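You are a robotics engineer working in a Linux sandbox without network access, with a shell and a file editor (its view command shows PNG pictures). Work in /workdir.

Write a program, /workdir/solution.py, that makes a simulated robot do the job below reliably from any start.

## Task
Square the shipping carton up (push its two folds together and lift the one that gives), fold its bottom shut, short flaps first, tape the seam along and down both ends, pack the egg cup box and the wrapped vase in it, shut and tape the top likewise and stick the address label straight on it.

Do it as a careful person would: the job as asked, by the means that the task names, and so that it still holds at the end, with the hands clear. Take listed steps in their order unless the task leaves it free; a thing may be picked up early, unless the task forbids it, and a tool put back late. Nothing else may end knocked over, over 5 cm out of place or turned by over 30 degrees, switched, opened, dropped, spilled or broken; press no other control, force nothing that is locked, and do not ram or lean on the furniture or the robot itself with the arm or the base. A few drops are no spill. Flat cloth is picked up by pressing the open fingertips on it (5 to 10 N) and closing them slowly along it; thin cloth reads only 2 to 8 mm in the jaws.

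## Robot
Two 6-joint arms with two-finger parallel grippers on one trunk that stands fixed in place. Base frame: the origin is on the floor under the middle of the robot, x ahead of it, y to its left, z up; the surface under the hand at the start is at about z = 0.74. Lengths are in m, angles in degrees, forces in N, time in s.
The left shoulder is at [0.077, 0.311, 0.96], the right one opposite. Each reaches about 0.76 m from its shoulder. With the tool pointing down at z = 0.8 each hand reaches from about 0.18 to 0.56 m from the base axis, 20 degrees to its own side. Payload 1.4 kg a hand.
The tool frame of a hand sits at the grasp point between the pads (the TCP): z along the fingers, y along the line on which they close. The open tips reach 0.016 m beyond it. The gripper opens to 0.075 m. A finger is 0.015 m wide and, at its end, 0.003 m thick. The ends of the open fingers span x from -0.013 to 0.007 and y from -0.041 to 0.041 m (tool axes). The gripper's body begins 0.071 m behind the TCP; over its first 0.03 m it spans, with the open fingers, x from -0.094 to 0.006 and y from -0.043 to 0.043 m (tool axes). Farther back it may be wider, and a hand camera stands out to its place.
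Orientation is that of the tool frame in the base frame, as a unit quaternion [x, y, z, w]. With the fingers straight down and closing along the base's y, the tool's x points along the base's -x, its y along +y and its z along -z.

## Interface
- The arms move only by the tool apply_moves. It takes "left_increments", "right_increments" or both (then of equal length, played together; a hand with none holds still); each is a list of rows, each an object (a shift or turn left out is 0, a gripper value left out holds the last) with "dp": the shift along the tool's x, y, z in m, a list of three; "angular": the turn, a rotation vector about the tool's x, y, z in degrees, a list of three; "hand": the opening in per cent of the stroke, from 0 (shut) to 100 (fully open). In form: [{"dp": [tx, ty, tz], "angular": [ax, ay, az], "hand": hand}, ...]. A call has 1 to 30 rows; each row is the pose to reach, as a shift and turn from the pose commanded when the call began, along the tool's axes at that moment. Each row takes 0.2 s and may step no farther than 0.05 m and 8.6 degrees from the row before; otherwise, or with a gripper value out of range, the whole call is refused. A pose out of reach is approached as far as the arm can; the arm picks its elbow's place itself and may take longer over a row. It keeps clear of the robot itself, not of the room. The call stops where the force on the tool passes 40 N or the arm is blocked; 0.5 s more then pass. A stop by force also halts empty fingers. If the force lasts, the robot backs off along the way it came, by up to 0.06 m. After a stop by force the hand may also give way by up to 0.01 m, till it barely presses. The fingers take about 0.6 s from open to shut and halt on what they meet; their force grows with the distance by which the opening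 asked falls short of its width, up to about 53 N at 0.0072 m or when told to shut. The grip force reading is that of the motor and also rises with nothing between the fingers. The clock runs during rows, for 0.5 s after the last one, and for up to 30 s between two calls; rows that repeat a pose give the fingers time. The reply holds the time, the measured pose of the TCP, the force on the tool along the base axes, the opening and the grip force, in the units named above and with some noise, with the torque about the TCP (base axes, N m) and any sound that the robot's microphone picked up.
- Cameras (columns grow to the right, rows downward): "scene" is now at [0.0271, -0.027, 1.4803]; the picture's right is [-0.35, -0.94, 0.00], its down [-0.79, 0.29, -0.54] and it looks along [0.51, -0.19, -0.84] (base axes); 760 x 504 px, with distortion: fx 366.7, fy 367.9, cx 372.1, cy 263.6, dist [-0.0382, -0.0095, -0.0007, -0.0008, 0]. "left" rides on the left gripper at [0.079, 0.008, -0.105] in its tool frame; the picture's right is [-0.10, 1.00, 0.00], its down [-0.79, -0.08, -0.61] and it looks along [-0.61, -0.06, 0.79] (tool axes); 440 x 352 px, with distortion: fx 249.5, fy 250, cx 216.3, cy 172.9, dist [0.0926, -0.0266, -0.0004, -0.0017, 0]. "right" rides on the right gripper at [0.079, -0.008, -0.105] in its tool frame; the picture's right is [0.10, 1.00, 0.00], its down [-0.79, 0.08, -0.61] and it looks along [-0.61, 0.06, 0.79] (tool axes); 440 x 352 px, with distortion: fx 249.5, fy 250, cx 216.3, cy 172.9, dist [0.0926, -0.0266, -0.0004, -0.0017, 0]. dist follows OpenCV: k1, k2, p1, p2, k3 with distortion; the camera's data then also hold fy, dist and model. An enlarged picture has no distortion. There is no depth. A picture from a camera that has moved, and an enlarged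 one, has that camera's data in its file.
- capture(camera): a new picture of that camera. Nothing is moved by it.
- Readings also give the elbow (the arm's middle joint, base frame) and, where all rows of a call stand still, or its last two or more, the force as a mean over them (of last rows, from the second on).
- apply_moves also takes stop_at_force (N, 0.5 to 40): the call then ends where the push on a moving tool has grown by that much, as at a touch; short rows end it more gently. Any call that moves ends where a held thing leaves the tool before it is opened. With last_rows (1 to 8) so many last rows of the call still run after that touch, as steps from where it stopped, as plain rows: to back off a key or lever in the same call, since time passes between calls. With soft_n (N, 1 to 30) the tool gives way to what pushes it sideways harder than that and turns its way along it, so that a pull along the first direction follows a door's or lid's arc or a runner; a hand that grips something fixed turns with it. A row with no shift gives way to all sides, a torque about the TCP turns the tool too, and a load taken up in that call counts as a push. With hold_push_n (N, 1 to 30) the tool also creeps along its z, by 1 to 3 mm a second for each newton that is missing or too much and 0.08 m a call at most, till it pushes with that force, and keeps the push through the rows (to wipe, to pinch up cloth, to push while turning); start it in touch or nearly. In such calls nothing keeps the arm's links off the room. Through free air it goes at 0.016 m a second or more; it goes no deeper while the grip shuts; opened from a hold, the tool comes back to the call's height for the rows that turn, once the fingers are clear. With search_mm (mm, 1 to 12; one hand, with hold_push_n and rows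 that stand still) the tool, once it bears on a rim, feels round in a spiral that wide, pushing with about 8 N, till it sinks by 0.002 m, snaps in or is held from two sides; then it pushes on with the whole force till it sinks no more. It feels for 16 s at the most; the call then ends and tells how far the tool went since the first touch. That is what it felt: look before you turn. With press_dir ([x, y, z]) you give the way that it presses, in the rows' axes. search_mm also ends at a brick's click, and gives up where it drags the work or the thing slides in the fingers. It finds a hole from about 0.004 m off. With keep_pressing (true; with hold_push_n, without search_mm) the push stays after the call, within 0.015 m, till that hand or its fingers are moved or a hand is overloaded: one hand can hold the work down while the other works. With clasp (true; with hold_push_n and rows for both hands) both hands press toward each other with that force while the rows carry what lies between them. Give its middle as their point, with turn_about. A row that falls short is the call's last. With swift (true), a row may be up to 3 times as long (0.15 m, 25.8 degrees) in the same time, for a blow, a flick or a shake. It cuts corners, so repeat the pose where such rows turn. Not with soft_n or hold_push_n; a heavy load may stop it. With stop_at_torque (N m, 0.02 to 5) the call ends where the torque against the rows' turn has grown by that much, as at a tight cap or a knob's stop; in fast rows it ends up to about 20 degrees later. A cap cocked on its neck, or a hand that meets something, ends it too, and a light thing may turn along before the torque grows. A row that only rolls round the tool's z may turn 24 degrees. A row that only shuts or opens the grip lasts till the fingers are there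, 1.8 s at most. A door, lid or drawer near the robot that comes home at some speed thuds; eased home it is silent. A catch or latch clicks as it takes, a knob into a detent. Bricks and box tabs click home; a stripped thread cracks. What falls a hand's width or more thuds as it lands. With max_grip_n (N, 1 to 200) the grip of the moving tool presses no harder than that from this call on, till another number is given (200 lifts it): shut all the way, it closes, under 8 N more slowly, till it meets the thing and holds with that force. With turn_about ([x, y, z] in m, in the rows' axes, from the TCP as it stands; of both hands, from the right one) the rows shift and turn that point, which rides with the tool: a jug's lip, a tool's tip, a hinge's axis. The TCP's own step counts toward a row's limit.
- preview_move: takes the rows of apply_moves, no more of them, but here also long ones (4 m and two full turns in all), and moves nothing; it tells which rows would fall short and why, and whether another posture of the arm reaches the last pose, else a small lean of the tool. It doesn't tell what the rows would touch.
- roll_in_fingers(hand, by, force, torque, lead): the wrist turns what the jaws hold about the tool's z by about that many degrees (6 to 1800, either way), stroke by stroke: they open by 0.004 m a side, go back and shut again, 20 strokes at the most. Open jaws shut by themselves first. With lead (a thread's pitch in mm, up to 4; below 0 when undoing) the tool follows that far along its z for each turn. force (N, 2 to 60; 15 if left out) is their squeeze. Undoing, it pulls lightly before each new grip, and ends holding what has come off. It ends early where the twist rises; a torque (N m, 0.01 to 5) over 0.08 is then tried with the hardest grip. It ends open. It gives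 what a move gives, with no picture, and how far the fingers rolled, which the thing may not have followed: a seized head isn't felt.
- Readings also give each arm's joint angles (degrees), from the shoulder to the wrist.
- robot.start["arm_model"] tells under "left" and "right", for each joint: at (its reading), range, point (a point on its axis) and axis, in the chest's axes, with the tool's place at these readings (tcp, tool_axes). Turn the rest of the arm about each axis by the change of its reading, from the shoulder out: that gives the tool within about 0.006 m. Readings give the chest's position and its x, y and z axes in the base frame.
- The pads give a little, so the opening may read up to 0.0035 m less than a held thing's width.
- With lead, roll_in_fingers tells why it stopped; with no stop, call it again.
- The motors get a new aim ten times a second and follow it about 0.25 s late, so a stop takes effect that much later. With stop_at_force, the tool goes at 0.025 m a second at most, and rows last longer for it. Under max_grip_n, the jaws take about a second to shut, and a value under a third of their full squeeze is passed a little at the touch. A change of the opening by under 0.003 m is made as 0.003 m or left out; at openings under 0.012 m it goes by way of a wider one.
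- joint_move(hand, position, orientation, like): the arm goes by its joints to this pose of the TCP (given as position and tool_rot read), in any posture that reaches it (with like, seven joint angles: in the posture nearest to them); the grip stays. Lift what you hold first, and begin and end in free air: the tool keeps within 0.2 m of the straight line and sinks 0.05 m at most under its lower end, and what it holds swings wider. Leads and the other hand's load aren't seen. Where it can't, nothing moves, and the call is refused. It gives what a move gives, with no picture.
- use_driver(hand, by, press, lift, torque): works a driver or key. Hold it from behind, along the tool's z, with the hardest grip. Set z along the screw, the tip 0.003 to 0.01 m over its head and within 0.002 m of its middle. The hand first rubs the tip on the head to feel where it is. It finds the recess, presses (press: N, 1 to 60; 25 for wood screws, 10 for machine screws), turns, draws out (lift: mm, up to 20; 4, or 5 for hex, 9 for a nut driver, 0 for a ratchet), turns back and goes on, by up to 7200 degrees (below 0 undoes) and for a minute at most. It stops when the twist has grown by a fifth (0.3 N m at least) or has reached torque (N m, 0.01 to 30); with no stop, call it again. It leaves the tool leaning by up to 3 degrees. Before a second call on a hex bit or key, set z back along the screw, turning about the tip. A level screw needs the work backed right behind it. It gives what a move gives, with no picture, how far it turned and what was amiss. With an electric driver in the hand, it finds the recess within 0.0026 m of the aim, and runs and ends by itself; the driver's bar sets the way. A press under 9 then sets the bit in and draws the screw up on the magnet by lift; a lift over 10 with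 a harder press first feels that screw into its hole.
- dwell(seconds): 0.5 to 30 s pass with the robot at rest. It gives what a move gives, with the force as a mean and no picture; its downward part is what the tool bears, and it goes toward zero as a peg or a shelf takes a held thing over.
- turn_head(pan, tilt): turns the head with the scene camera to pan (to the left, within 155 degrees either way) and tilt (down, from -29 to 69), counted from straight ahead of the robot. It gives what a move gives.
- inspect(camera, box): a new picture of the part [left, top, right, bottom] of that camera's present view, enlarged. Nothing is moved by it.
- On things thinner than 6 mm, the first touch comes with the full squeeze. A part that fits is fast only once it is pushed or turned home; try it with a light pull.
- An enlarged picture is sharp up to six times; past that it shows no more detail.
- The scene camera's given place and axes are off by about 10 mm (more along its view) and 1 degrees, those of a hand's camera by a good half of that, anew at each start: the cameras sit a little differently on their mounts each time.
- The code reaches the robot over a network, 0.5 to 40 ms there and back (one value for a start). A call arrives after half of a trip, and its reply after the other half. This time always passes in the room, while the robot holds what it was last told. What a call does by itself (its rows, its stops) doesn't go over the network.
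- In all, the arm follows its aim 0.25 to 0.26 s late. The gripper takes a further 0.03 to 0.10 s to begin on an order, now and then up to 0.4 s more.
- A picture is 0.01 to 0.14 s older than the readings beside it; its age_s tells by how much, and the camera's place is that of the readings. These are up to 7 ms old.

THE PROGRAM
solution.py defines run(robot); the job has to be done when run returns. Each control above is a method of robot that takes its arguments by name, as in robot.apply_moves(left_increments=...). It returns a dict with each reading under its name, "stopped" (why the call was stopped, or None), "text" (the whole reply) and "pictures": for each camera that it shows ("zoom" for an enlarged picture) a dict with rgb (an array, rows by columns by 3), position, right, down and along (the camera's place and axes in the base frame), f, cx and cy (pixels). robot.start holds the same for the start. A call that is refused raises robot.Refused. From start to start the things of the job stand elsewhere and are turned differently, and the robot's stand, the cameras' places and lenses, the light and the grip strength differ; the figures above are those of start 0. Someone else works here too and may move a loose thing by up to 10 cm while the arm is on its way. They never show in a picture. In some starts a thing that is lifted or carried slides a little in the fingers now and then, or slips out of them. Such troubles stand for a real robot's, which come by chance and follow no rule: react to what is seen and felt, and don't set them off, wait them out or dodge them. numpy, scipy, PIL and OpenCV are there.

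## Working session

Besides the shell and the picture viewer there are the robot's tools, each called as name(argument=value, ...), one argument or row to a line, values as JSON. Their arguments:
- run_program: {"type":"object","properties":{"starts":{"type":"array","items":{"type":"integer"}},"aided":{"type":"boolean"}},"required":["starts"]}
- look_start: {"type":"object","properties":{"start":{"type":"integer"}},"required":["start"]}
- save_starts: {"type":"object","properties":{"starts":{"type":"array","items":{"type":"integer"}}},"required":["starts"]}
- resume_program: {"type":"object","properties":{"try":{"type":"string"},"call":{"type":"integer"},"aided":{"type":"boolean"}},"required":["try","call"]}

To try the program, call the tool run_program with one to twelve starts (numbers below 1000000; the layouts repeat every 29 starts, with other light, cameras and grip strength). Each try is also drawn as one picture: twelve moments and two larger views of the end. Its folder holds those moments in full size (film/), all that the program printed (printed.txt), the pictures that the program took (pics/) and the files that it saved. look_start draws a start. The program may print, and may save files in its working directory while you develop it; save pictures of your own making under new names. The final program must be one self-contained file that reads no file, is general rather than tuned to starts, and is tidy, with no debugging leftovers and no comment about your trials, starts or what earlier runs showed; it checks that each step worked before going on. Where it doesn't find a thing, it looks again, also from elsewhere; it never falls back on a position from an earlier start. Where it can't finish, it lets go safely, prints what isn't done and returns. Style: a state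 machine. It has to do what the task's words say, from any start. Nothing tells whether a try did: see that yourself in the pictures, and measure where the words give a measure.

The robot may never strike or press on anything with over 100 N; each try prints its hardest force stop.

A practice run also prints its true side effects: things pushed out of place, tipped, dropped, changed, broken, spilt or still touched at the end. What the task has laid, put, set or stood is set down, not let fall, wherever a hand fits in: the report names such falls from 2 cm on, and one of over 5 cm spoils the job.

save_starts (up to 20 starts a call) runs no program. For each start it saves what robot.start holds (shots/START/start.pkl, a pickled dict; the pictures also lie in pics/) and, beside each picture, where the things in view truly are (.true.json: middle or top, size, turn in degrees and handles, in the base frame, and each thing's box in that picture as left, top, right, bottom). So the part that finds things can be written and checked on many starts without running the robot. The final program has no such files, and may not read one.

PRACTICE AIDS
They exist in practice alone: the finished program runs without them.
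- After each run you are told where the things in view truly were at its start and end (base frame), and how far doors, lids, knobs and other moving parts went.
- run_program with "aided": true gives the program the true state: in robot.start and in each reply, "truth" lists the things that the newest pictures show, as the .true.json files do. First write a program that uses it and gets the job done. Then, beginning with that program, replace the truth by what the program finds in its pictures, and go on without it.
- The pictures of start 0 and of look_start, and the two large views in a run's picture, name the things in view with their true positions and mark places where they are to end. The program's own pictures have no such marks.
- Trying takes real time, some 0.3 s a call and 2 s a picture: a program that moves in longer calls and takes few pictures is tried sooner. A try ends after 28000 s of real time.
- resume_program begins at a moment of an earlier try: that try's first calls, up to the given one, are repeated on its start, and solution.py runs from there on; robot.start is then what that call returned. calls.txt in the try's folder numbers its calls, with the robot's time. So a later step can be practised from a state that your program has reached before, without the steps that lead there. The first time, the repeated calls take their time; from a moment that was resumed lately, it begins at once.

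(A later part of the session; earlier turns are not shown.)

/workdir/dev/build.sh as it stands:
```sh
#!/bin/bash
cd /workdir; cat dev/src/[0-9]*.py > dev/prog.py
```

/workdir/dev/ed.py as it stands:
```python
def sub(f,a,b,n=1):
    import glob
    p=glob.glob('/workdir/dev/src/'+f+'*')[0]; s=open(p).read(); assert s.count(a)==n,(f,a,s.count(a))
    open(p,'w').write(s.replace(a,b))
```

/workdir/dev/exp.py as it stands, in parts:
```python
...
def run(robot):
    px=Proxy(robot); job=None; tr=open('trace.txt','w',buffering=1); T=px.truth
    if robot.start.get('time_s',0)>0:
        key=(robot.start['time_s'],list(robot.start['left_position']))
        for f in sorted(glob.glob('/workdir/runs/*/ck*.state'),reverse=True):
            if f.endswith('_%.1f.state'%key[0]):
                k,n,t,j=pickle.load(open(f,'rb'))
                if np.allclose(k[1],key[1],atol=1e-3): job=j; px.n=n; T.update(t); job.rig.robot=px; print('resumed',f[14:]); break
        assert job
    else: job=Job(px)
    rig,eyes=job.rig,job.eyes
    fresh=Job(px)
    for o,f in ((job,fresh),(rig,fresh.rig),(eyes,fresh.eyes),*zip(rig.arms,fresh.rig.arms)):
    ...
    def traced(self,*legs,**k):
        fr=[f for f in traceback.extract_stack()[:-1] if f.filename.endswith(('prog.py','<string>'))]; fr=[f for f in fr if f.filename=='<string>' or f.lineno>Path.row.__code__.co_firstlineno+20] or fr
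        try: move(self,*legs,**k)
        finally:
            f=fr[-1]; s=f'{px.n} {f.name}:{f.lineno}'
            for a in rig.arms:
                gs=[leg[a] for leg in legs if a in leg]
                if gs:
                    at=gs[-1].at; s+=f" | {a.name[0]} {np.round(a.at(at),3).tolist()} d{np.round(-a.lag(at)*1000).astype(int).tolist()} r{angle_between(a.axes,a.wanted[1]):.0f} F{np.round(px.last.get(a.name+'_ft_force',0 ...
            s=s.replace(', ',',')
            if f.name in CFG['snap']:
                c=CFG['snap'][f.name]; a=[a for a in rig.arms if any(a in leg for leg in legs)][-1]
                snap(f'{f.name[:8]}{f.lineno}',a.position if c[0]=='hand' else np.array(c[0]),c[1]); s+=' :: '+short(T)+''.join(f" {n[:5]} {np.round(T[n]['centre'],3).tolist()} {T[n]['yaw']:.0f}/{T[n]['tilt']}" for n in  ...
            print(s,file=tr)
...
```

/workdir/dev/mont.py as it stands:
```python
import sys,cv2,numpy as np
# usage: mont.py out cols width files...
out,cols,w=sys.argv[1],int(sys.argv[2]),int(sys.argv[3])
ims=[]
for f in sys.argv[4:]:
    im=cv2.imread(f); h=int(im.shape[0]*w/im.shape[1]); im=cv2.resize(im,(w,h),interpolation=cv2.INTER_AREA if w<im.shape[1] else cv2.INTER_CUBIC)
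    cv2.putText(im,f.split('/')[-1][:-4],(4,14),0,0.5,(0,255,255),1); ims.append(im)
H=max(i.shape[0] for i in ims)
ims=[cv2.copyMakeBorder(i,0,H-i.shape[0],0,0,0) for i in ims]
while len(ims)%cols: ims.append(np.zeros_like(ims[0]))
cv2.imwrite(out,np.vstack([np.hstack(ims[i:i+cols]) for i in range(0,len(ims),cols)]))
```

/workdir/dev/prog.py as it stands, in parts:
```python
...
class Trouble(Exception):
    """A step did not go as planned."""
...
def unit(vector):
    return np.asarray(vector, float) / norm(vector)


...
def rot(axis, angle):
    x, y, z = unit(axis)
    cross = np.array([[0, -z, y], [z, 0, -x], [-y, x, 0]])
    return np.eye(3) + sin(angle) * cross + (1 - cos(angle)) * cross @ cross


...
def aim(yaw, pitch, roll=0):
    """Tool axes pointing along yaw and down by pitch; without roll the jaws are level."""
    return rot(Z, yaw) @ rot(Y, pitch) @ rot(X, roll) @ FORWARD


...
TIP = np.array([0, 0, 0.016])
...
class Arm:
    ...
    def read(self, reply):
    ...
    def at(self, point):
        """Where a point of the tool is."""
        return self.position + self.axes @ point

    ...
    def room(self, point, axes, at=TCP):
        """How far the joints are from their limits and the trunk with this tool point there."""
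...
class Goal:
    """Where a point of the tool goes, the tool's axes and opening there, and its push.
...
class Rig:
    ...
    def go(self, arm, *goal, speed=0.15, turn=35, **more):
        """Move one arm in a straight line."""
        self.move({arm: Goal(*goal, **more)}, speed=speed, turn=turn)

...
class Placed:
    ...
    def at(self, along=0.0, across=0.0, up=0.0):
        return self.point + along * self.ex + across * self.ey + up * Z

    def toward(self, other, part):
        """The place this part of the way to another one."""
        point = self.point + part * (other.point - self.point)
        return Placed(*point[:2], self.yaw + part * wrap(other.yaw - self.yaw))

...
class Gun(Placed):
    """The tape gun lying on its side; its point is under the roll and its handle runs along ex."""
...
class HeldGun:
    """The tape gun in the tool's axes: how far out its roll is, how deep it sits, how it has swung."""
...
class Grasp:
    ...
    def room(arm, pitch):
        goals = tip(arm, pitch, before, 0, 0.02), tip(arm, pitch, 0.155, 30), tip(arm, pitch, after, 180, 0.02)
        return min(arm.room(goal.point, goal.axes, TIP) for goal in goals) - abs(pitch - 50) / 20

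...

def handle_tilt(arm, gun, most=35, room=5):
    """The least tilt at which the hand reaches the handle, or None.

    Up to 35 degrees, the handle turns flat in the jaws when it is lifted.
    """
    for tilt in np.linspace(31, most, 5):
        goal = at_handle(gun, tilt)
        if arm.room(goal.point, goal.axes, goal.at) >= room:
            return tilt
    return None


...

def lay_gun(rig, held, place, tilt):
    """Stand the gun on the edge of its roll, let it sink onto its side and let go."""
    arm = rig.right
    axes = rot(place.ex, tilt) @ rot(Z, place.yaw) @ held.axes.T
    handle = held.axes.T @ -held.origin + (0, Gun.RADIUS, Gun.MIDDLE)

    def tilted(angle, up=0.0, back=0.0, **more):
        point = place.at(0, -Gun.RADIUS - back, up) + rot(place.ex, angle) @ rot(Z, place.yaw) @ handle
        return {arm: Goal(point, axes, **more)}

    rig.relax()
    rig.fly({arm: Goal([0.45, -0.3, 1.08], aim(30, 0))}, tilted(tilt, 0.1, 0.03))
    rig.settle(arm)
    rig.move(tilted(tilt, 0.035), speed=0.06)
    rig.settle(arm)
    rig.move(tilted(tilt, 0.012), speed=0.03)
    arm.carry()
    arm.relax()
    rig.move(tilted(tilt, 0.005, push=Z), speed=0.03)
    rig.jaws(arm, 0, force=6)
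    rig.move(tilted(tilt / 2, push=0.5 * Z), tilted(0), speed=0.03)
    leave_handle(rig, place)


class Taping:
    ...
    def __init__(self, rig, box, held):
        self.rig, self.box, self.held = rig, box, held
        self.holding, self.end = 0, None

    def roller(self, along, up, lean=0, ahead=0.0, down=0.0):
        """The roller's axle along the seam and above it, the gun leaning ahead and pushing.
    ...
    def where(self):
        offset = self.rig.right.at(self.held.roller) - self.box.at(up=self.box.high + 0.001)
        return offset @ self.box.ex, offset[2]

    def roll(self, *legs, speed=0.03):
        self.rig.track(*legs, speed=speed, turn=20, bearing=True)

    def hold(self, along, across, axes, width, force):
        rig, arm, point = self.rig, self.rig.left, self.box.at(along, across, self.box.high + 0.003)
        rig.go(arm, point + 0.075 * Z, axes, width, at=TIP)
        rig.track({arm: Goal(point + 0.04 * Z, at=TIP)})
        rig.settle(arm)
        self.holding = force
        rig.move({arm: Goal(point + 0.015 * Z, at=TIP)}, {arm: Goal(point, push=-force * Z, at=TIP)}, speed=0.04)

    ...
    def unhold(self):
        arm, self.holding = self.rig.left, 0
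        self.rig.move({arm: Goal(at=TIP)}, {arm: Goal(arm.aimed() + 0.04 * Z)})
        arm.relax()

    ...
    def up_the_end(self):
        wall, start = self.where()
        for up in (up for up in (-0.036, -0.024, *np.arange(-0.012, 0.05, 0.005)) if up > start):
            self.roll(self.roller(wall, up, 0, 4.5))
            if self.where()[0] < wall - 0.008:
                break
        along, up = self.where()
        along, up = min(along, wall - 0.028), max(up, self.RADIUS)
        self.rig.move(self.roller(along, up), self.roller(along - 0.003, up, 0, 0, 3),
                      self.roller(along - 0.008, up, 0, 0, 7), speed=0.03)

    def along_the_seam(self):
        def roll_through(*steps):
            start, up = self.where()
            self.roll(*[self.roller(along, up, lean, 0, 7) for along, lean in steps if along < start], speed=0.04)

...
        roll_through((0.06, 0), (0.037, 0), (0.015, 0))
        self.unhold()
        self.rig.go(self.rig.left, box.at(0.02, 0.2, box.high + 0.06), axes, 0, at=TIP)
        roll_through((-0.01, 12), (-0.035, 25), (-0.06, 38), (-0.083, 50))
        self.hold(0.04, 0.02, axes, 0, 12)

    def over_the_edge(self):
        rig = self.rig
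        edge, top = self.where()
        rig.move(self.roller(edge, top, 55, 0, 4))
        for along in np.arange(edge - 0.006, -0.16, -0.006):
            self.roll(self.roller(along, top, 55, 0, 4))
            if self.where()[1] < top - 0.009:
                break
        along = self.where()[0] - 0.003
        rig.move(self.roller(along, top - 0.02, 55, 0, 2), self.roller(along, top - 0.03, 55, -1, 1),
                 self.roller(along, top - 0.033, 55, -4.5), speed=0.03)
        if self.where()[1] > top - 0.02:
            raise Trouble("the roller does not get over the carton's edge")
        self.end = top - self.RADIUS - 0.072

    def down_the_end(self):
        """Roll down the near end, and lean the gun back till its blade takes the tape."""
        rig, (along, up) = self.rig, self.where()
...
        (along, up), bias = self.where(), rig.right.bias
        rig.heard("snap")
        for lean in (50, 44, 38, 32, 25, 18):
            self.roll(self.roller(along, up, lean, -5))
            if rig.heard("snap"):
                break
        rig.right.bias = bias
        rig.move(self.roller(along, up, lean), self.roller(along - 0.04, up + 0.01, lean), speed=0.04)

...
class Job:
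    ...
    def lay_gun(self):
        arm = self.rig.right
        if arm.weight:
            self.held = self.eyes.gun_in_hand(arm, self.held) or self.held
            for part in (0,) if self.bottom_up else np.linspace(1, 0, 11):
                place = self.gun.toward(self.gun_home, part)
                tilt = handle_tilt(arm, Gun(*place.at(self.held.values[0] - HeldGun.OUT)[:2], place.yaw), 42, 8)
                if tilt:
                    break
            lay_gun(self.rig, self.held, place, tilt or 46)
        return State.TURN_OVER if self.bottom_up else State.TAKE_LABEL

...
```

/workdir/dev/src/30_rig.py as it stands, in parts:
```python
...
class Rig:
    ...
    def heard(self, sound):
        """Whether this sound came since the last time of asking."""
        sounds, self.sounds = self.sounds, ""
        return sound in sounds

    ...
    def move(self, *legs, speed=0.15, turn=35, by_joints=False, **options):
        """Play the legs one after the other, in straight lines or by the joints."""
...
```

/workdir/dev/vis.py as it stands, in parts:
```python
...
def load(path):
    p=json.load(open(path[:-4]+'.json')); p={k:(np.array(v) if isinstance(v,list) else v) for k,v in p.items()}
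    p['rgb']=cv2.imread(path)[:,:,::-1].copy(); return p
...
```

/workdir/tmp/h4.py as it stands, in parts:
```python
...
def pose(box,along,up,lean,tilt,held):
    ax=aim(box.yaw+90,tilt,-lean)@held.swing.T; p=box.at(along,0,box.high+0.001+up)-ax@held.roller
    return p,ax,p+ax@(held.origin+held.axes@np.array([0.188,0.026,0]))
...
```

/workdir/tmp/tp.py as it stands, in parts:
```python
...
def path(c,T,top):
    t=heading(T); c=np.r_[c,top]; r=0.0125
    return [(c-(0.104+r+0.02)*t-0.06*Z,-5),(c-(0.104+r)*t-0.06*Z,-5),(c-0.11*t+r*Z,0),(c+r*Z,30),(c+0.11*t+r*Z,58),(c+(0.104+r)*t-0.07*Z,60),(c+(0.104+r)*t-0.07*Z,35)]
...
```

```bash
cd /workdir; sed -n '/== TAKE_GUN 261/,$p' runs/111_start0/trace.txt | grep -v "lift_gun\|hold:" | cut -c1-170; ls runs/111_start0/s*.png | tr '\n' ' '; python dev/mont.py tmp/c.png 3 500 runs/111_start0/s*TAPE_DOWN.png runs/111_start0/s*CHECK_TAPE.png runs/111_start0/s*TURN_OVER.png
```

```text
== TAKE_GUN 261
262 look_at_gun:2171 | r [0.208,-0.558,0.994] d[-2,2,-6] r1 F[-1,1,-1] w0.0
264 measure_gun ([0.561, -0.385], -67) 
264 find_gun ([0.561, -0.385], -67) err [-10.0, -0.0] -1.2
265 look_at_gun:2173 | r [0.33,-0.361,1.003] d[0,-1,3] r1 F[1,-1,0] w0.0
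266 drag_gun:1695 | r [0.534,-0.412,0.869] d[-6,0,-5] r2 F[-1,0,0] w0.0
267 drag_gun:1696 | r [0.563,-0.42,0.81] d[-7,-3,-4] r1 F[-2,1,0] w0.0
268 drag_gun:1697 | r [0.563,-0.416,0.829] d[2,-1,2] r1 F[-3,1,1] w0.0
269 drag_gun:1697 | r [0.564,-0.416,0.83] d[3,-1,2] r1 F[-1,-1,0] w0.0
270 drag_gun:1697 | r [0.564,-0.416,0.829] d[3,-1,2] r1 F[-2,1,0] w0.0
271 drag_gun:1698 | r [0.576,-0.417,0.793] d[-4,1,-1] r1 F[-5,0,10] w0.0
272 drag_gun:1699 | r [0.569,-0.414,0.793] d[3,2,-1] r1 F[4,-1,7] w0.0
273 drag_gun:1699 | r [0.551,-0.411,0.793] d[1,3,-1] r0 F[4,-1,6] w0.0
274 drag_gun:1699 | r [0.551,-0.411,0.793] d[0,2,-1] r0 F[5,-1,6] w0.0
275 drag_gun:1700 | r [0.552,-0.412,0.794] d[2,2,0] r1 F[4,-1,4] w0.0
276 drag_gun:1702 | r [0.514,-0.407,0.875] d[3,0,1] r1 F[2,0,0] w0.0
277 drag_gun:1703 | r [0.329,-0.36,1.003] d[-1,0,3] r1 F[0,0,2] w0.0
== TAKE_GUN 279
280 look_at_gun:2171 | r [0.208,-0.559,0.994] d[-2,1,-6] r1 F[0,0,-1] w0.0
282 measure_gun ([0.54, -0.376], -68) 
282 find_gun ([0.54, -0.376], -68) err [-10.0, -0.0] -0.6
283 look_at_gun:2173 | r [0.328,-0.361,1.001] d[-2,-1,1] r1 F[2,0,0] w0.0
285 measure_gun ([0.549, -0.375], -68) 
== SET_GUN 301
302 find_box ([0.443, -0.005], -24) skew -3 flaps [90.0, 90.0, 54.0, 52.0] err [-3.0, -2.0] -0.6 bb=53 fb=53 lb=90 lw=87 rb=90 front [0.415, -0.068, 0.864] -23/90
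307 approach:1820 | r [0.581,-0.066,0.959] d[-4,1,-1] r0 F[-4,-1,-6] w21.8
308 approach:1821 | r [0.618,-0.081,1.157] d[-1,0,-4] r1 F[-5,0,-6] w21.8
309 approach:1821 | r [0.619,-0.081,1.16] d[-1,0,-1] r0 F[-2,-1,-6] w21.8
310 gun_in_hand False [ 0.095 -0.014 -5.794]true out 0.087 deep -0.007 swing -6
311 find_the_end:1825 | r [0.579,-0.065,0.874] d[2,-2,2] r1 F[0,-1,-3] w21.8
312 find_the_end:1826 | r [0.618,-0.066,1.073] d[2,-1,2] r1 F[0,-1,-4] w21.8
313 find_the_end:1826 | r [0.616,-0.065,1.073] d[0,0,2] r1 F[2,0,-3] w21.8
314 find_the_end:1827 | r [0.542,-0.048,0.861] d[-8,3,-11] r2 F[7,-1,-3] w21.8
315 roll:1799 | r [0.539,-0.05,0.87] d[-3,-2,-2] r1 F[7,-3,-3] w21.8
== TAPE_UP 317
318 roll:1799 | r [0.54,-0.048,0.878] d[0,-1,-6] r1 F[4,-3,-7] w21.8
319 roll:1799 | r [0.54,-0.047,0.897] d[0,0,1] r1 F[4,-3,-6] w21.8
320 roll:1799 | r [0.537,-0.041,0.918] d[-3,6,10] r1 F[2,-2,-2] w21.8
321 roll:1799 | r [0.536,-0.042,0.919] d[-4,5,6] r1 F[1,-1,-2] w21.8
322 roll:1799 | r [0.533,-0.042,0.921] d[-7,4,3] r1 F[1,-2,-2] w21.8
323 roll:1799 | r [0.503,-0.036,0.924] d[-37,11,1] r7 F[-3,-1,-2] w21.8
324 up_the_end:1840 | r [0.493,-0.032,0.923] d[-5,-4,-10] r2 F[2,0,3] w21.8
== TAPE_ALONG 326
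327 roll:1799 | r [0.485,-0.025,0.922] d[7,-5,-1] r1 F[3,1,4] w21.8
328 roll:1799 | r [0.46,-0.01,0.923] d[3,1,0] r0 F[3,0,4] w21.8
330 along_the_seam:1851 | l [0.547,0.175,0.977] d[5,5,-2] r2 F[-3,0,-2] w0.0
331 roll:1799 | r [0.432,-0.001,0.921] d[-3,-1,-1] r0 F[2,1,4] w21.8
332 roll:1799 | r [0.406,0.01,0.921] d[-5,0,-2] r1 F[1,1,4] w21.8
333 roll:1799 | r [0.388,0.018,0.921] d[0,-1,-2] r1 F[2,2,3] w21.8
334 roll:1799 | r [0.368,0.026,0.92] d[1,-3,-3] r1 F[1,0,5] w21.8
== TAPE_OVER 340
341 over_the_edge:1858 | r [0.368,0.026,0.92] d[-1,-2,0] r1 F[0,-1,2] w21.8
342 roll:1799 | r [0.366,0.026,0.92] d[2,-4,0] r1 F[1,-2,2] w21.8
343 roll:1799 | r [0.36,0.03,0.92] d[2,-3,0] r0 F[0,-2,2] w21.8
344 roll:1799 | r [0.351,0.038,0.92] d[-2,3,0] r1 F[0,-2,1] w21.8
345 roll:1799 | r [0.333,0.039,0.898] d[-15,1,-22] r4 F[-1,0,-4] w21.8
346 over_the_edge:1864 | r [0.334,0.027,0.876] d[2,-17,-11] r3 F[-1,0,-3] w21.8
== TAPE_DOWN 348
349 roll:1799 | r [0.343,0.038,0.872] d[3,-3,6] r1 F[-4,1,-2] w21.8
350 roll:1799 | r [0.345,0.036,0.858] d[5,-5,3] r1 F[-4,0,-2] w21.8
351 roll:1799 | r [0.345,0.035,0.851] d[5,-5,5] r1 F[-4,0,-3] w21.8
352 roll:1799 | r [0.344,0.034,0.837] d[4,-6,1] r2 F[-3,1,-1] w21.8
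353 roll:1799 | r [0.345,0.038,0.835] d[0,0,-1] r1 F[-4,1,-5] w21.8
354 roll:1799 | r [0.347,0.037,0.838] d[1,-1,1] r1 F[-4,2,-6] w21.8
355 roll:1799 | r [0.35,0.045,0.844] d[4,7,8] r2 F[-6,2,-4] w21.8
356 roll:1799 | r [0.354,0.049,0.853] d[8,11,16] r3 F[-5,2,-3] w21.8
357 down_the_end:1881 | r [0.299,0.058,0.838] d[-10,4,-8] r2 F[1,1,-6] w21.8 :: bb=90 fb=90 lb=90 lw=87 rb=90 front [0.427, -0.079, 0.864] -21/90
== CHECK_TAPE 360
362 lift_off:1886 | l [0.485,0.161,1.009] d[2,3,-5] r1 F[0,1,0] w0.0
363 lift_off:1887 | l [0.328,0.359,1.003] d[-2,-1,3] r1 F[0,0,2] w0.0
364 lift_off:1888 | r [0.302,0.061,0.981] d[1,3,1] r1 F[-1,1,-5] w21.8
365 lift_off:1889 | r [0.498,-0.251,1.042] d[-2,-1,-8] r2 F[0,0,-3] w21.8
366 find_box ([0.454, -0.013], -22) skew -3 flaps [83.0, 82.0, 82.0, 86.0] err [-3.0, -1.0] -1.0 bb=90 fb=90 lb=90 lw=87 rb=90 front [0.428, -0.078, 0.864] -21/90
== LAY_GUN 368
369 gun_in_hand False [ 0.086 -0.014 -5.818]true out 0.086 deep -0.007 swing -6
370 lay_gun:1758 | r [0.55,-0.465,0.895] d[1,-2,2] r1 F[-4,1,-5] w21.8
371 lay_gun:1760 | r [0.576,-0.453,0.83] d[0,-1,2] r0 F[-4,2,-4] w21.8
372 lay_gun:1762 | r [0.577,-0.454,0.809] d[0,-2,4] r0 F[0,0,-3] w21.8
373 lay_gun:1765 | r [0.575,-0.458,0.794] d[-2,-6,-4] r2 F[0,-2,0] w21.8
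374 lay_gun:1766 | r [0.575,-0.458,0.794] d[-2,-6,-4] r2 F[0,-1,0] w22.0
375 lay_gun:1767 | r [0.593,-0.453,0.765] d[-1,-8,10] r2 F[-6,2,3] w27.9
375 leave_handle:1709 | r [0.57,-0.46,0.732] d[-2,-8,10] r2 F[-6,2,3] w27.9
376 recover:2036 | l [0.328,0.36,1.002] d[0,0,0] r0 F[0,0,0] w0.0 | r [0.594,-0.454,0.768] d[2,-2,3] r1 F[0,0,1] w28.0
377 recover:2042 | r [0.594,-0.454,0.768] d[1,-2,4] r1 F[0,0,0] w43.0
378 recover:2042 | l [0.317,0.361,1.04] d[0,-1,1] r1 F[0,-1,-1] w0.0
379 recover:2042 | r [0.583,-0.457,0.794] d[-1,0,-8] r1 F[4,0,0] w43.0
380 recover:2042 | l [0.33,0.36,1.0] d[0,0,0] r0 F[0,1,1] w0.0 | r [0.335,-0.364,1.005] d[5,-4,5] r2 F[1,-1,1] w43.0
== LAY_GUN 382
== TURN_OVER 384
385 find_box ([0.454, -0.013], -22) skew -3 flaps [92.0, 90.0, 82.0, 91.0] err [-3.0, -1.0] -0.8 bb=90 fb=90 lb=90 lw=87 rb=90 front [0.428, -0.078, 0.864] -21/90
386 swing:1606 | l [0.497,0.105,0.957] d[-6,2,-7] r2 F[-3,-1,-1] w0.0 | r [0.402,-0.133,0.959] d[-5,-2,-5] r1 F[2,0,1] w0.0
387 swing:1607 | l [0.486,0.081,0.858] d[-7,1,-6] r2 F[-1,0,0] w0.0 | r [0.409,-0.112,0.853] d[-7,-4,-11] r3 F[0,0,1] w0.0
388 swing:1608 | l [0.494,0.091,0.873] d[4,-1,-2] r1 F[2,0,1] w0.0 | r [0.408,-0.113,0.876] d[2,1,2] r1 F[0,0,-1] w0.0
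389 swing:1608 | l [0.491,0.093,0.872] d[0,1,-3] r0 F[1,0,0] w0.0 | r [0.408,-0.114,0.876] d[2,0,2] r1 F[0,0,-1] w0.0
390 swing:1609 | l [0.481,0.057,0.862] d[-2,-1,-2] r1 F[3,2,0] w0.0 | r [0.425,-0.083,0.867] d[-1,2,3] r1 F[-2,-4,1] w0.0
391 swing:1610 | l [0.46,0.098,0.865] d[-4,-2,1] r1 F[3,2,0] w0.0 | r [0.436,-0.051,0.867] d[3,-1,3] r1 F[-2,-3,1] w0.0
392 swing:1610 | l [0.443,0.137,0.865] d[-1,-2,1] r0 F[2,3,0] w0.0 | r [0.442,-0.014,0.865] d[1,-1,1] r1 F[-3,-5,1] w0.0
393 swing:1610 | l [0.423,0.176,0.866] d[0,-1,2] r0 F[1,2,-1] w0.0 | r [0.448,0.027,0.865] d[0,0,1] r0 F[-2,-3,0] w0.0
394 swing:1610 | l [0.407,0.211,0.869] d[3,-1,5] r1 F[0,2,-1] w0.0 | r [0.457,0.068,0.865] d[0,0,1] r0 F[0,-4,1] w0.0
395 swing:1610 | l [0.407,0.211,0.869] d[3,-1,5] r1 F[0,3,2] w0.0 | r [0.457,0.068,0.865] d[0,0,1] r1 F[-1,-4,1] w0.0
396 swing:1611 | l [0.399,0.236,0.866] d[4,1,2] r1 F[1,1,-1] w0.0 | r [0.462,0.045,0.858] d[-3,1,-6] r1 F[3,1,-1] w0.0
397 swing:1613 | l [0.387,0.26,0.965] d[0,1,1] r1 F[0,0,0] w0.0 | r [0.472,0.022,0.962] d[-1,1,-2] r0 F[1,0,0] w0.0
398 swing:1614 | l [0.329,0.361,0.999] d[-1,1,-1] r0 F[0,0,0] w0.0 | r [0.329,-0.361,1.0] d[-1,-1,0] r1 F[1,0,1] w0.0
399 find_box ([0.434, 0.141], 19) skew -3 flaps [94.0, 91.0, 82.0, 81.0] err [0.0, -0.0] -0.7 bb=90 fb=90 lb=90 lw=87 rb=90 front [0.456, 0.072, 0.864] 20/90
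400 turn_over:1635 | l [0.391,0.26,0.934] d[-2,2,-6] r2 F[0,1,1] w0.0 | r [0.472,0.02,0.934] d[-4,-3,-6] r2 F[-2,0,0] w0.0
401 turn_over:1636 | l [0.404,0.227,0.837] d[-1,2,-9] r2 F[0,0,1] w0.0 | r [0.462,0.055,0.841] d[-2,-2,-5] r2 F[-2,0,0] w0.0
402 turn_over:1637 | l [0.398,0.238,0.852] d[1,-1,4] r1 F[0,0,-2] w0.0 | r [0.467,0.043,0.854] d[0,2,5] r1 F[-2,-2,2] w0.0
403 turn_over:1637 | l [0.4,0.239,0.854] d[3,0,6] r2 F[0,-1,0] w0.0 | r [0.469,0.041,0.852] d[2,1,4] r1 F[-1,0,1] w0.0
404 turn_over:1637 | l [0.396,0.239,0.844] d[-2,0,-4] r1 F[0,-1,0] w0.0 | r [0.466,0.039,0.845] d[-1,-1,-4] r1 F[-2,-1,1] w0.0
405 turn_over:1638 | l [0.408,0.209,0.843] d[-2,-2,-3] r1 F[-2,8,-1] w0.0 | r [0.452,0.071,0.843] d[-7,1,-3] r2 F[3,-8,0] w0.0
407 turn_over:1639 | l [0.415,0.212,0.827] d[5,1,-3] r1 F[-2,8,0] w0.0 | r [0.451,0.07,0.833] d[-8,0,3] r3 F[0,-8,1] w0.0
408 turn_over:1641 | l [0.408,0.232,0.812] d[5,2,-3] r1 F[0,-1,-2] w0.0 | r [0.464,0.048,0.811] d[-2,-4,-4] r1 F[-1,0,1] w0.0
409 turn_over:1643 | l [0.393,0.258,0.943] d[0,0,3] r1 F[1,0,0] w0.0 | r [0.474,0.023,0.939] d[-1,0,-1] r1 F[3,0,0] w0.0
410 turn_over:1644 | l [0.331,0.359,1.003] d[1,-1,3] r1 F[0,0,0] w0.0 | r [0.33,-0.357,1.003] d[0,3,3] r1 F[0,0,2] w0.0
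runs/111_start0/s260_FOLD_LONG.png runs/111_start0/s278_TAKE_GUN.png runs/111_start0/s300_TAKE_GUN.png runs/111_start0/s316_SET_GUN.png runs/111_start0/s325_TAPE_UP.png runs/111_start0/s339_TAPE_ALONG.png runs/111_start0/s347_TAPE_OVER.png runs/111_start0/s358_down_the1881.png runs/111_start0/s359_TAPE_DOWN.png runs/111_start0/s367_CHECK_TAPE.png runs/111_start0/s381_LAY_GUN.png runs/111_start0/s383_LAY_GUN.png runs/111_start0/s411_TURN_OVER.png 
```

View /workdir/tmp/c.png

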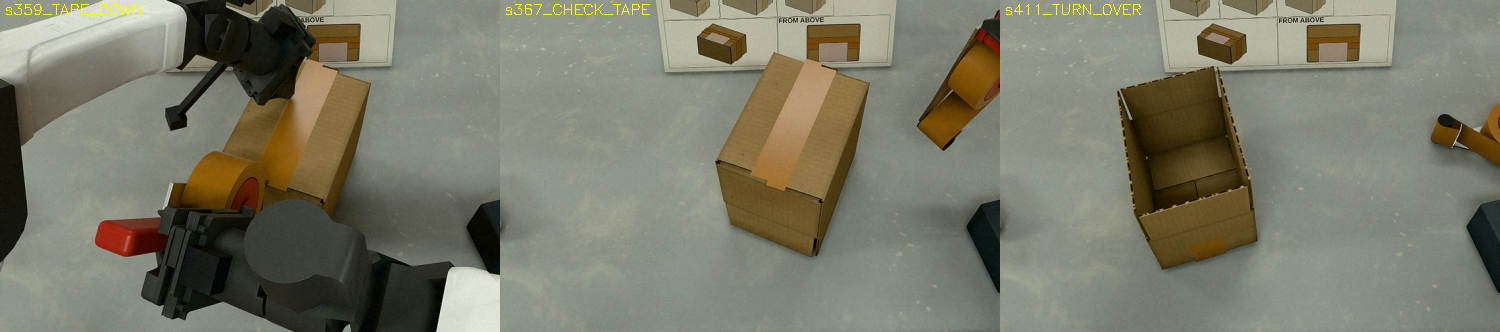

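```bash
cd /workdir; python - <<'E'
import cv2,numpy as np
a=cv2.imread('runs/111_start0/s367_CHECK_TAPE.png')[180:420,300:560]; b=cv2.imread('runs/111_start0/s411_TURN_OVER.png')[200:440,170:430]; c=cv2.imread('runs/111_start0/s358_down_the1881.png')
c=cv2.resize(c,(362,240))
cv2.imwrite('tmp/c.png',cv2.resize(np.hstack([a,b,c]),None,fx=1.8,fy=1.8,interpolation=cv2.INTER_CUBIC))
E
grep heard runs/111_start0/texts.txt; grep -i "heard" runs/111_start0/calls.txt | head; sed -n 355,358p runs/111_start0/calls.txt | cut -c1-200
```

```text
315 heard: rip
331 heard: rip, rip
356 heard: snap
355 480.3 s apply_moves
356 481.6 s apply_moves
357 483.8 s apply_moves
358 483.8 s inspect
```

View /workdir/tmp/c.png

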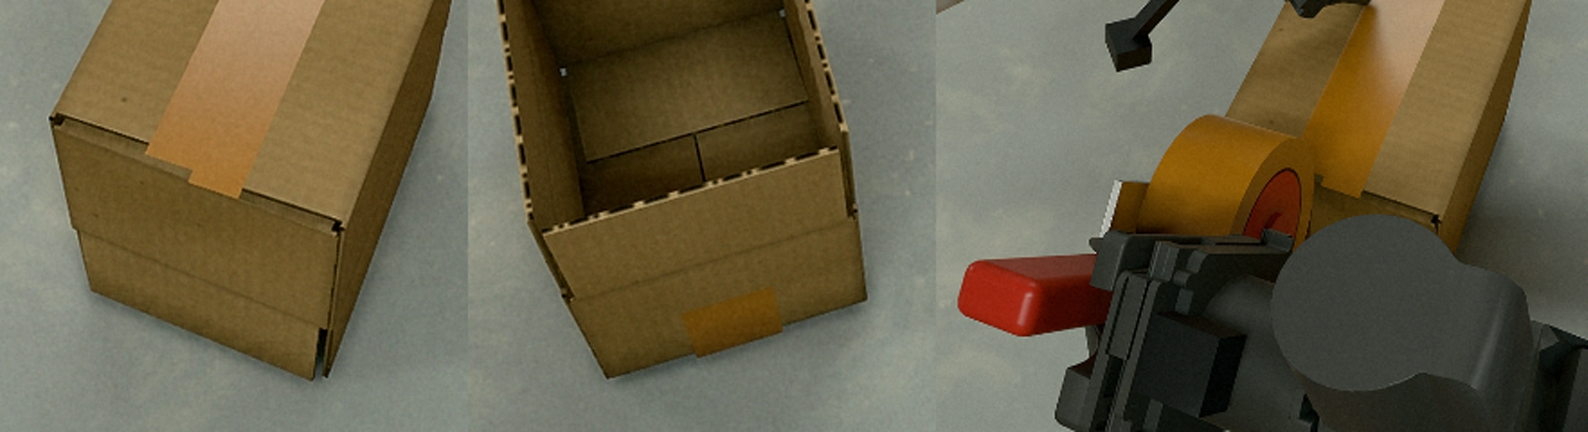

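```bash
cd /workdir; for r in 060 061 062 073 074 075 076; do echo == $r; cat runs/${r}_start0/printed.txt | cut -c1-150 | grep -i "down\|heard\|drop\|below\|turned\|cut" | head -16; done
```

```text
== 060
  ~ heard: rip
  ~ heard: rip
  ~ heard: rip, rip
  ~ heard: rip
  ~ heard: rip
drop [-0.12  -0.01  -0.004] [-0.  2.  0.] true [-0.12  -0.009 -0.009] [ 1.6  1.2 -1.4] [0.414  0.0355] -32
turned [-0.104  0.007 -0.002] [ 0. -2. -3.] true [-0.106  0.01  -0.01 ] [ 4.7 -1.5 -2.2] [0.414  0.0355] -32
down [-0.042 -0.007 -0.024] [-10. -11.  -5.] true [-0.041  0.005 -0.04 ] [ 2.9  2.7 -7.7] [0.414  0.0355] -32
CHECKPOINT down call 285
  ~ heard: snap
== 061
  ~ heard: rip
drop [-0.12  -0.012 -0.005] [-0.  2.  0.] true [-0.119 -0.01  -0.011] [ 1.7  1.3 -1.3] [0.414  0.0355] -32
below [-0.12  -0.018 -0.002] [ 1.  0. -2.] true [-0.119 -0.016 -0.009] [ 3.1  2.  -0.6] [0.414  0.0355] -32
turned [-0.115 -0.016 -0.001] [ 1. -1. -2.] true [-0.117 -0.015 -0.007] [ 4.9 -1.8 -0.6] [0.414  0.0355] -32
  ~ heard: rip
  ~ heard: rip
down [-0.115 -0.066  0.   ] [ 0. -1. -1.] true [-0.116 -0.063 -0.006] [ 5.2 -3.6 -1.3] [0.414  0.0355] -32
CHECKPOINT down call 287
  ~ heard: snap
== 062
  ~ heard: snap
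cut at 39
== 073
    tape_start(b,quiet); rep('half'); tape_end(b,quiet); rep('held'); tape_down(b,quiet); rep('down'); cut(b,rep); gun_back(b)
== 074
  ~ heard: snap, rip
  ~ heard: rip, snap, rip
down [-0.119 -0.068  0.001] [-0. -1. -0.] true [-0.117 -0.061 -0.001] [ 5.9 -1.3 -1.2] [0.416  0.0375] -32
  ~ heard: snap
cut at 39
== 075
  ~ 527 heard: rip, snap, rip
  ~ 539 heard: snap
555 drop [-0.086 -0.033 -0.016] [-3.  1. -2.] true [-0.078 -0.026 -0.037] lean 53 [-0.4 10.5 -2. ]
557 below [-0.084 -0.034  0.002] [ 2. -2. -2.] true [-0.08  -0.027 -0.04 ] lean 52 [ 1.1 10.2 -2.1]
559 turned [-0.075 -0.036  0.002] [ 1. -3. -2.] true [-0.073 -0.029 -0.039] lean 54 [ 1.7  5.3 -1.6]
== 076
  ~ 525 heard: rip, snap, rip
557 drop [-0.121 -0.008 -0.006] [-1.  1.  0.]
558 below [-0.121 -0.025 -0.001] [-0. -0. -1.]
560 turned [-0.119 -0.023  0.   ] [ 0. -1. -1.]
561 down [-0.118 -0.032  0.002] [ 0. -1. -0.]
562 down [-0.118 -0.049 -0.001] [-1. -1.  0.]
563 down [-0.118 -0.063 -0.001] [-1. -1.  0.]
  ~ 564 heard: snap, rip
564 down [-0.119 -0.076  0.003] [-0. -1. -0.]
  ~ 566 heard: snap
cut at 39
```

```bash
cd /workdir; python - <<'E'
import sys; sys.path.insert(0,'dev')
from harness import *
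for run in ('111_start0',):
  f=open(f'runs/{run}/log.state','rb')
  while True:
    try: name,n,r=pickle.load(f)
    except EOFError: break
    if r.get('heard'): print(n,r['heard'],end='; ')
    if n in(316,325,339,347,358,359):
        T={t['name']:t for t in r['truth']}; print(n,T['red tape gun'],r['right_position'],r['right_tool_rot'])
E
grep -n "def roller_in_hand" -A8 dev/*.py | head -14; grep -n "def taper" -A12 dev/steps*.py | head -16
```

```text
315 rip; dev/steps0.py:161:def roller_in_hand(b):
dev/steps0.py-162-    R=b.R; t=b.truth['red tape gun']; c=R.R.T@(np.array(t['centre'])-R.p); h=R.R.T@(np.array(t['handles'][0])-R.p)
dev/steps0.py-163-    u=unit((h-c)*[1,0,1]); return c-0.141*u+0.052*Y,u,c,h
dev/steps0.py-164-def hold_seam(b,at,f=14,first=True):
dev/steps0.py-165-    L=b.L; c,ex,ey,top,yaw=b.mem['box']; p=c+at*ex; p[2]=top+0.004; M=aim(yaw,50)
dev/steps0.py-166-    if first:
dev/steps0.py-167-        b.go(L,p+0.07*Z-0.03*ex,M,60,at=TIP); b.go(L,p+0.04*Z,at=TIP); b.settle(L)
dev/steps0.py-168-    b.go(L,p+0.02*Z,at=TIP,speed=0.05); b.go(L,p,at=TIP,push=-f*Z,speed=0.04)
dev/steps0.py-169-def taper(b):
dev/steps0.py:169:def taper(b):
dev/steps0.py-170-    "goal maker: roller centre at (s along ex, z over the top), lean, push (toward travel, down)"
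dev/steps0.py-171-    c,ex,ey,top,yaw=b.mem['box']; rl,u=b.mem['roller'],b.mem['u']; G=frame(np.cross(-u,Y),y=Y)
dev/steps0.py-172-    def at(s,z,alpha=0,ft=0,fd=0,side=0):
dev/steps0.py-173-        p=c+s*ex+side*ey; p[2]=top+0.001+z
dev/steps0.py-174-        return Goal(p,gun_pose(yaw+90,alpha)@G.T,push=-ft*ex-fd*Z,at=rl)
dev/steps0.py-175-    def where():
dev/steps0.py-176-        d=b.R.at(rl)-c; return np.round([d@ex,d[2]+TABLE-top,d@ey],3),np.round(rotvec(b.R.R@b.R.wR.T))
dev/steps0.py-177-    return at,whereTraceback (most recent call last):
  File "<stdin>", line 10, in <module>
KeyError: 'right_position'
```

```bash
cd /workdir; python - <<'E'
import sys; sys.path.insert(0,'dev')
from harness import *
for run in ('111_start0',):
  f=open(f'runs/{run}/log.state','rb')
  while True:
    try: name,n,r=pickle.load(f)
    except EOFError: break
    if r.get('heard'): print(n,r['heard'],end='; ')
    if n in(316,325,339,347,358,359):
        T={t['name']:t for t in r['truth']}; t=T['red tape gun']; print('\n',n,t['centre'],t['handles'],t['yaw'],t['tilt'])
E
```

```text
315 rip; 
 316 [0.597, -0.07, 1.018] [[0.58, -0.061, 1.111]] -63.0 90
318 rip; 319 rip; 323 rip; 324 rip; 
 325 [0.55, -0.049, 1.072] [[0.536, -0.039, 1.165]] -126.0 88
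328 rip; 331 rip, rip; 332 rip; 333 rip, rip; 334 rip; 
 339 [0.298, 0.061, 1.057] [[0.221, 0.097, 1.1]] -25.0 89
343 rip; 
 347 [0.256, 0.079, 1.004] [[0.177, 0.119, 1.039]] -28.0 86
356 snap; 
 358 [0.284, 0.086, 0.99] [[0.229, 0.118, 1.06]] -34.0 83

 359 [0.284, 0.085, 0.99] [[0.229, 0.118, 1.06]] -34.0 83
```

```bash
cd /workdir; python - <<'E'
import sys; sys.path.insert(0,'dev')
from ed import sub
sub('30','''        """Whether this sound came since the last time of asking."""
        sounds, self.sounds = self.sounds, ""
        return sound in sounds''','''        """How often this sound came since the last time of asking."""
        sounds, self.sounds = self.sounds, ""
        return sounds.count(sound)''')
sub('70','''    def hold(self, along''','''    def lay(self, pose, steps, rips):
        """Roll through the steps after the first; go over all again while too little tape is heard to unroll."""
        heard = 0
        for way in (steps[1:], [*steps[::-1], *steps[1:]], [*steps[::-1], *steps[1:]]):
            self.rig.heard("rip")
            self.roll(*[pose(step) for step in way], speed=0.04)
            heard += self.rig.heard("rip")
            if heard >= rips:
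                return
        raise Trouble("no tape comes off the gun")

    def hold(self, along''')
sub('70','''        along, up = self.where()
        along, up = min(along, wall - 0.028), max(up, self.RADIUS)
        self.rig.move(self.roller(along, up), self.roller(along - 0.003, up, 0, 0, 3),
                      self.roller(along - 0.008, up, 0, 0, 7), speed=0.03)
''','''        along, up = wall - 0.033, max(self.where()[1], self.RADIUS)
        self.rig.move(self.roller(along, up), self.roller(along, up, 0, 0, 3), self.roller(along, up, 0, 0, 7),
                      speed=0.03)
''')
sub('70','''        def roll_through(*steps):
            start, up = self.where()
            self.roll(*[self.roller(along, up, lean, 0, 7) for along, lean in steps if along < start], speed=0.04)

        box, axes = self.box, aim(self.box.yaw - 40, 48)
        roll_through((0.06, 0), (0.037, 0), (0.015, 0))
        self.unhold()
        self.rig.go(self.rig.left, box.at(0.02, 0.2, box.high + 0.06), axes, 0, at=TIP)
        roll_through((-0.01, 12), (-0.035, 25), (-0.06, 38), (-0.083, 50))
''','''        def pose(along):
            return self.roller(along, up, np.interp(along, (-0.083, 0.015), (50, 0)), 0, 7)

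        box, axes, (start, up) = self.box, aim(self.box.yaw - 40, 48), self.where()
        if start > 0.04:
            self.lay(pose, (start + 0.008, 0.06, 0.037, 0.015), 2)
        self.unhold()
        self.rig.go(self.rig.left, box.at(0.02, 0.2, box.high + 0.06), axes, 0, at=TIP)
        if start > -0.05:
            self.lay(pose, (0.03, -0.01, -0.035, -0.06, -0.083), 4)
''')
sub('70','''self.roller(along, top - 0.02, 55, 0, 2), self.roller(along, top - 0.03, 55, -1, 1),
                 self.roller(along, top - 0.033, 55, -4.5), speed=0.03)''','''self.roller(along, top - 0.02, 55, 0, 2), self.roller(along, top - 0.028, 55, -1, 1),
                 self.roller(along, top - 0.028, 55, -4.5), speed=0.03)''')
sub('70',"self.end = top - self.RADIUS - 0.072","self.top = top - self.RADIUS")
sub('70',"self.holding, self.end =","self.holding, self.top =")
sub('70','''        rig, (along, up) = self.rig, self.where()
        self.roll(*[self.roller(along, step, 56, -5) for step in np.linspace(up, self.end, 5)[1:]])
''','''        rig, along = self.rig, self.where()[0]
        self.lay(lambda depth: self.roller(along, self.top - depth, 56, -5),
                 (0.008, 0.016, 0.03, 0.044, 0.058, 0.072), 2)
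''')
sub('70','''def lay_gun(rig, held, place, tilt):
    """Stand the gun on the edge of its roll, let it sink onto its side and let go."""
    arm = rig.right
    axes = rot(place.ex, tilt) @ rot(Z, place.yaw) @ held.axes.T
    handle = held.axes.T @ -held.origin + (0, Gun.RADIUS, Gun.MIDDLE)

    def tilted(angle, up=0.0, back=0.0, **more):
        point = place.at(0, -Gun.RADIUS - back, up) + rot(place.ex, angle) @ rot(Z, place.yaw) @ handle
        return {arm: Goal(point, axes, **more)}

''','''def on_edge(held, place, tilt, angle):
    """The pose of the hand, tilted by `tilt`, when the gun stands by `angle` on the edge of its roll."""
    handle = held.axes.T @ -held.origin + (0, Gun.RADIUS, Gun.MIDDLE)
    return (place.at(0, -Gun.RADIUS) + rot(place.ex, angle) @ rot(Z, place.yaw) @ handle,
            rot(place.ex, tilt) @ rot(Z, place.yaw) @ held.axes.T)


def laying_tilt(arm, held, place):
    """The least tilt at which the hand can lay the gun here and open, or None."""
    for tilt in range(31, 47, 3):
        point, axes = on_edge(held, place, tilt, 0)
        if arm.room(point + 0.02 * place.ey, axes) >= 6:
            return tilt
    return None


def lay_gun(rig, held, place, tilt):
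    """Stand the gun on the edge of its roll, let it sink onto its side and let go."""
    arm = rig.right

    def tilted(angle, up=0.0, back=0.0, **more):
        point, axes = on_edge(held, place, tilt, angle)
        return {arm: Goal(point - back * place.ey + up * Z, axes, **more)}

''')
sub('70','''def handle_tilt(arm, gun, most=35, room=5):''','''def handle_tilt(arm, gun, room=5):''')
sub('70','np.linspace(31, most, 5)','range(31, 36)')
sub('90','''            for part in (0,) if self.bottom_up else np.linspace(1, 0, 11):
                place = self.gun.toward(self.gun_home, part)
                tilt = handle_tilt(arm, Gun(*place.at(self.held.values[0] - HeldGun.OUT)[:2], place.yaw), 42, 8)
                if tilt:
                    break
            lay_gun(self.rig, self.held, place, tilt or 46)
''','''            way = unit((arm.base - self.gun.point) * (1, 1, 0))
            places = [] if self.bottom_up else [self.gun.toward(self.gun_home, part / 5) for part in range(5, 0, -1)]
            places += [Gun(*(self.gun.point + far * way)[:2], self.gun.yaw) for far in np.arange(0, 0.1, 0.01)]
            place = next((place for place in places if laying_tilt(arm, self.held, place)), places[-1])
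            lay_gun(self.rig, self.held, place, laying_tilt(arm, self.held, place) or 46)
''')
p='dev/exp.py'; s=open(p).read()
s=s.replace("            s=s.replace(', ',',')\n","            s=s.replace(', ',',')+(' ~'+px.last['heard'] if px.last.get('heard') else '')\n")
open(p,'w').write(s)
E
sh dev/build.sh; echo '{"snap":{},"visits":2,"film":1,"away":0,"stop":"FOLD_SHORT2"}' > dev/cfg.json
```

```text
(no output)
```

resume_program(
  try="111_start0",
  call=317,
  aided=true,
)

```text
start 0: the program crashed; ended at 433 s after 0 calls; force stops 0; side effects: pot carton back bottom is still touched; pot carton front bottom is still touched; parcel gun is still touched; picture: runs/112_start0/film.png
truly, at the start (base frame, m): shipping carton middle [0.418, -0.008, 0.742], turned -100.0 degrees; egg cup box middle [0.435, 0.176, 0.763], turned -57.0 degrees; shipping carton inside top [0.372, 0.001, 0.813], turned -100.0 degrees; wrapped vase middle [0.605, 0.137, 0.762], turned 7.0 degrees; address label middle [0.317, -0.351, 0.815], turned -76.0 degrees; shipping carton back bottom flap middle [0.305, -0.129, 0.751], turned to 0.0 degrees (shut 90.0, open 0.0); shipping carton back wall middle [0.393, -0.146, 0.751], turned to 178.0 degrees (shut 90.0, open 0.0); shipping carton front bottom flap middle [0.331, 0.008, 0.742], turned to 0.0 degrees (shut 90.0, open 0.0); shipping carton left bottom flap middle [0.34, 0.037, 0.748], turned to 0.0 degrees (shut 90.0, open 0.0); shipping carton back top flap middle [0.48, -0.162, 0.751], turned to 0.0 degrees (shut 90.0, open 0.0); label feeder middle [0.342, -0.344, 0.777], turned -76.0 degrees; shipping carton left wall middle [0.424, 0.022, 0.748], turned to 2.0 degrees (shut 90.0, open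 0.0); shipping carton front top flap middle [0.506, -0.024, 0.742], turned to 0.0 degrees (shut 90.0, open 0.0); shipping carton left top flap middle [0.507, 0.006, 0.748], turned to 0.0 degrees (shut 90.0, open 0.0); red tape gun middle [0.593, -0.413, 0.769], turned 114.0 degrees
truly, at the end (base frame, m): shipping carton middle [0.416, -0.07, 0.864], turned -23.0 degrees; wrapped vase middle [0.415, 0.487, 0.762], turned 41.0 degrees; address label middle [0.317, -0.351, 0.815], turned -76.0 degrees; shipping carton left bottom flap middle [0.385, 0.02, 0.913], turned to 90.7 degrees (shut 90.0, open 0.0); shipping carton front bottom flap middle [0.43, -0.037, 0.917], turned to 90.2 degrees (shut 90.0, open 0.0); shipping carton back bottom flap middle [0.464, 0.027, 0.917], turned to 90.4 degrees (shut 90.0, open 0.0); red tape gun middle [0.596, -0.071, 1.019], turned -96.0 degrees; shipping carton left wall middle [0.353, 0.035, 0.864], turned to 87.2 degrees (shut 90.0, open 0.0); shipping carton back wall middle [0.478, 0.06, 0.864], turned to 92.8 degrees (shut 90.0, open 0.0); shipping carton right bottom flap middle [0.508, -0.029, 0.913], turned to 90.7 degrees (shut 90.0, open 0.0); shipping carton left top flap middle [0.353, 0.035, 0.779], turned to -0.0 degrees (shut 90.0, open 0.0); shipping carton front top flap middle [0.416, -0.069, 0.775], turned to 0.3 degrees (shut 90.0, open 0.0); leaflet middle [0.8, 0.016, 0.873], turned -88.0 degrees; label feeder middle [0.342, -0.344, 0.777], turned -76.0 degrees
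truly, parts that move: shipping carton back bottom flap turns from 90 (shut) to 0 (open) degrees: 0 at the start, 0 to 90.4 on the way, 90.4 at the end; shipping carton back wall turns from 90 (shut) to 0 (open) degrees: 178 at the start, 92 to 178 on the way, 92.8 at the end; shipping carton front bottom flap turns from 90 (shut) to 0 (open) degrees: 0 at the start, -1.5 to 90.3 on the way, 90.2 at the end; shipping carton left bottom flap turns from 90 (shut) to 0 (open) degrees: 0 at the start, 0 to 90.8 on the way, 90.7 at the end; shipping carton back top flap turns from 90 (shut) to 0 (open) degrees: 0 at the start, -0.7 to 1.7 on the way, 1 at the end; shipping carton left wall turns from 90 (shut) to 0 (open) degrees: 2 at the start, 2 to 88 on the way, 87.2 at the end; shipping carton front top flap turns from 90 (shut) to 0 (open) degrees: 0 at the start, -0.5 to 1.9 on the way, 0.3 at the end; shipping carton left top flap turns from 90 (shut) to 0 (open) degrees: 0 at the start, 0 to 0 on the way, -0 at the end
Traceback (most recent call last):
  File "solution.py", line 5, in run
    exp.run(robot)
    ~~~~~~~^^^^^^^
  File "/workdir/dev/exp.py", line 24, in run
    assert job
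           ^^^
AssertionError
```

```bash
cd /workdir; ls runs/111_start0/*.state | tr '\n' ' '; sed -n 316,317p runs/111_start0/calls.txt; tail -2 runs/112_start0/calls.txt; python - <<'E'
p='dev/exp.py'; s=open(p).read()
a=s.index("        for f in sorted(glob"); b=s.index("        assert job")
s=s[:a]+'''        for f in sorted(glob.glob('/workdir/runs/*/ck*.state'),key=lambda f:(round(abs(float(f[:-6].split('_')[-1])-key[0]),1),-int(f[14:17])))[:6]:
            try: k,n,t,j=pickle.load(open(f,'rb'))
            except Exception: continue
            print(f[14:],key[0],np.subtract(k[1],key[1]))
            if np.allclose(k[1],key[1],atol=3e-3) and abs(k[0]-key[0])<3: job=j; px.n=n; T.update(t); job.rig.robot=px; break
'''+s[b:]
open(p,'w').write(s)
E
```

```text
runs/111_start0/ck261_TAKE_GUN_359.6.state runs/111_start0/ck279_TAKE_GUN_383.3.state runs/111_start0/ck301_SET_GUN_414.5.state runs/111_start0/ck317_TAPE_UP_433.6.state runs/111_start0/ck326_TAPE_ALONG_442.3.state runs/111_start0/ck340_TAPE_OVER_464.5.state runs/111_start0/ck348_TAPE_DOWN_471.8.state runs/111_start0/ck360_CHECK_TAPE_484.9.state runs/111_start0/ck368_LAY_GUN_497.5.state runs/111_start0/ck382_LAY_GUN_520.4.state runs/111_start0/ck384_TURN_OVER_521.5.state runs/111_start0/log.state 316 432.5 s inspect
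317 433.6 s dwell
316 432.2 s inspect
317 433.3 s dwell
```

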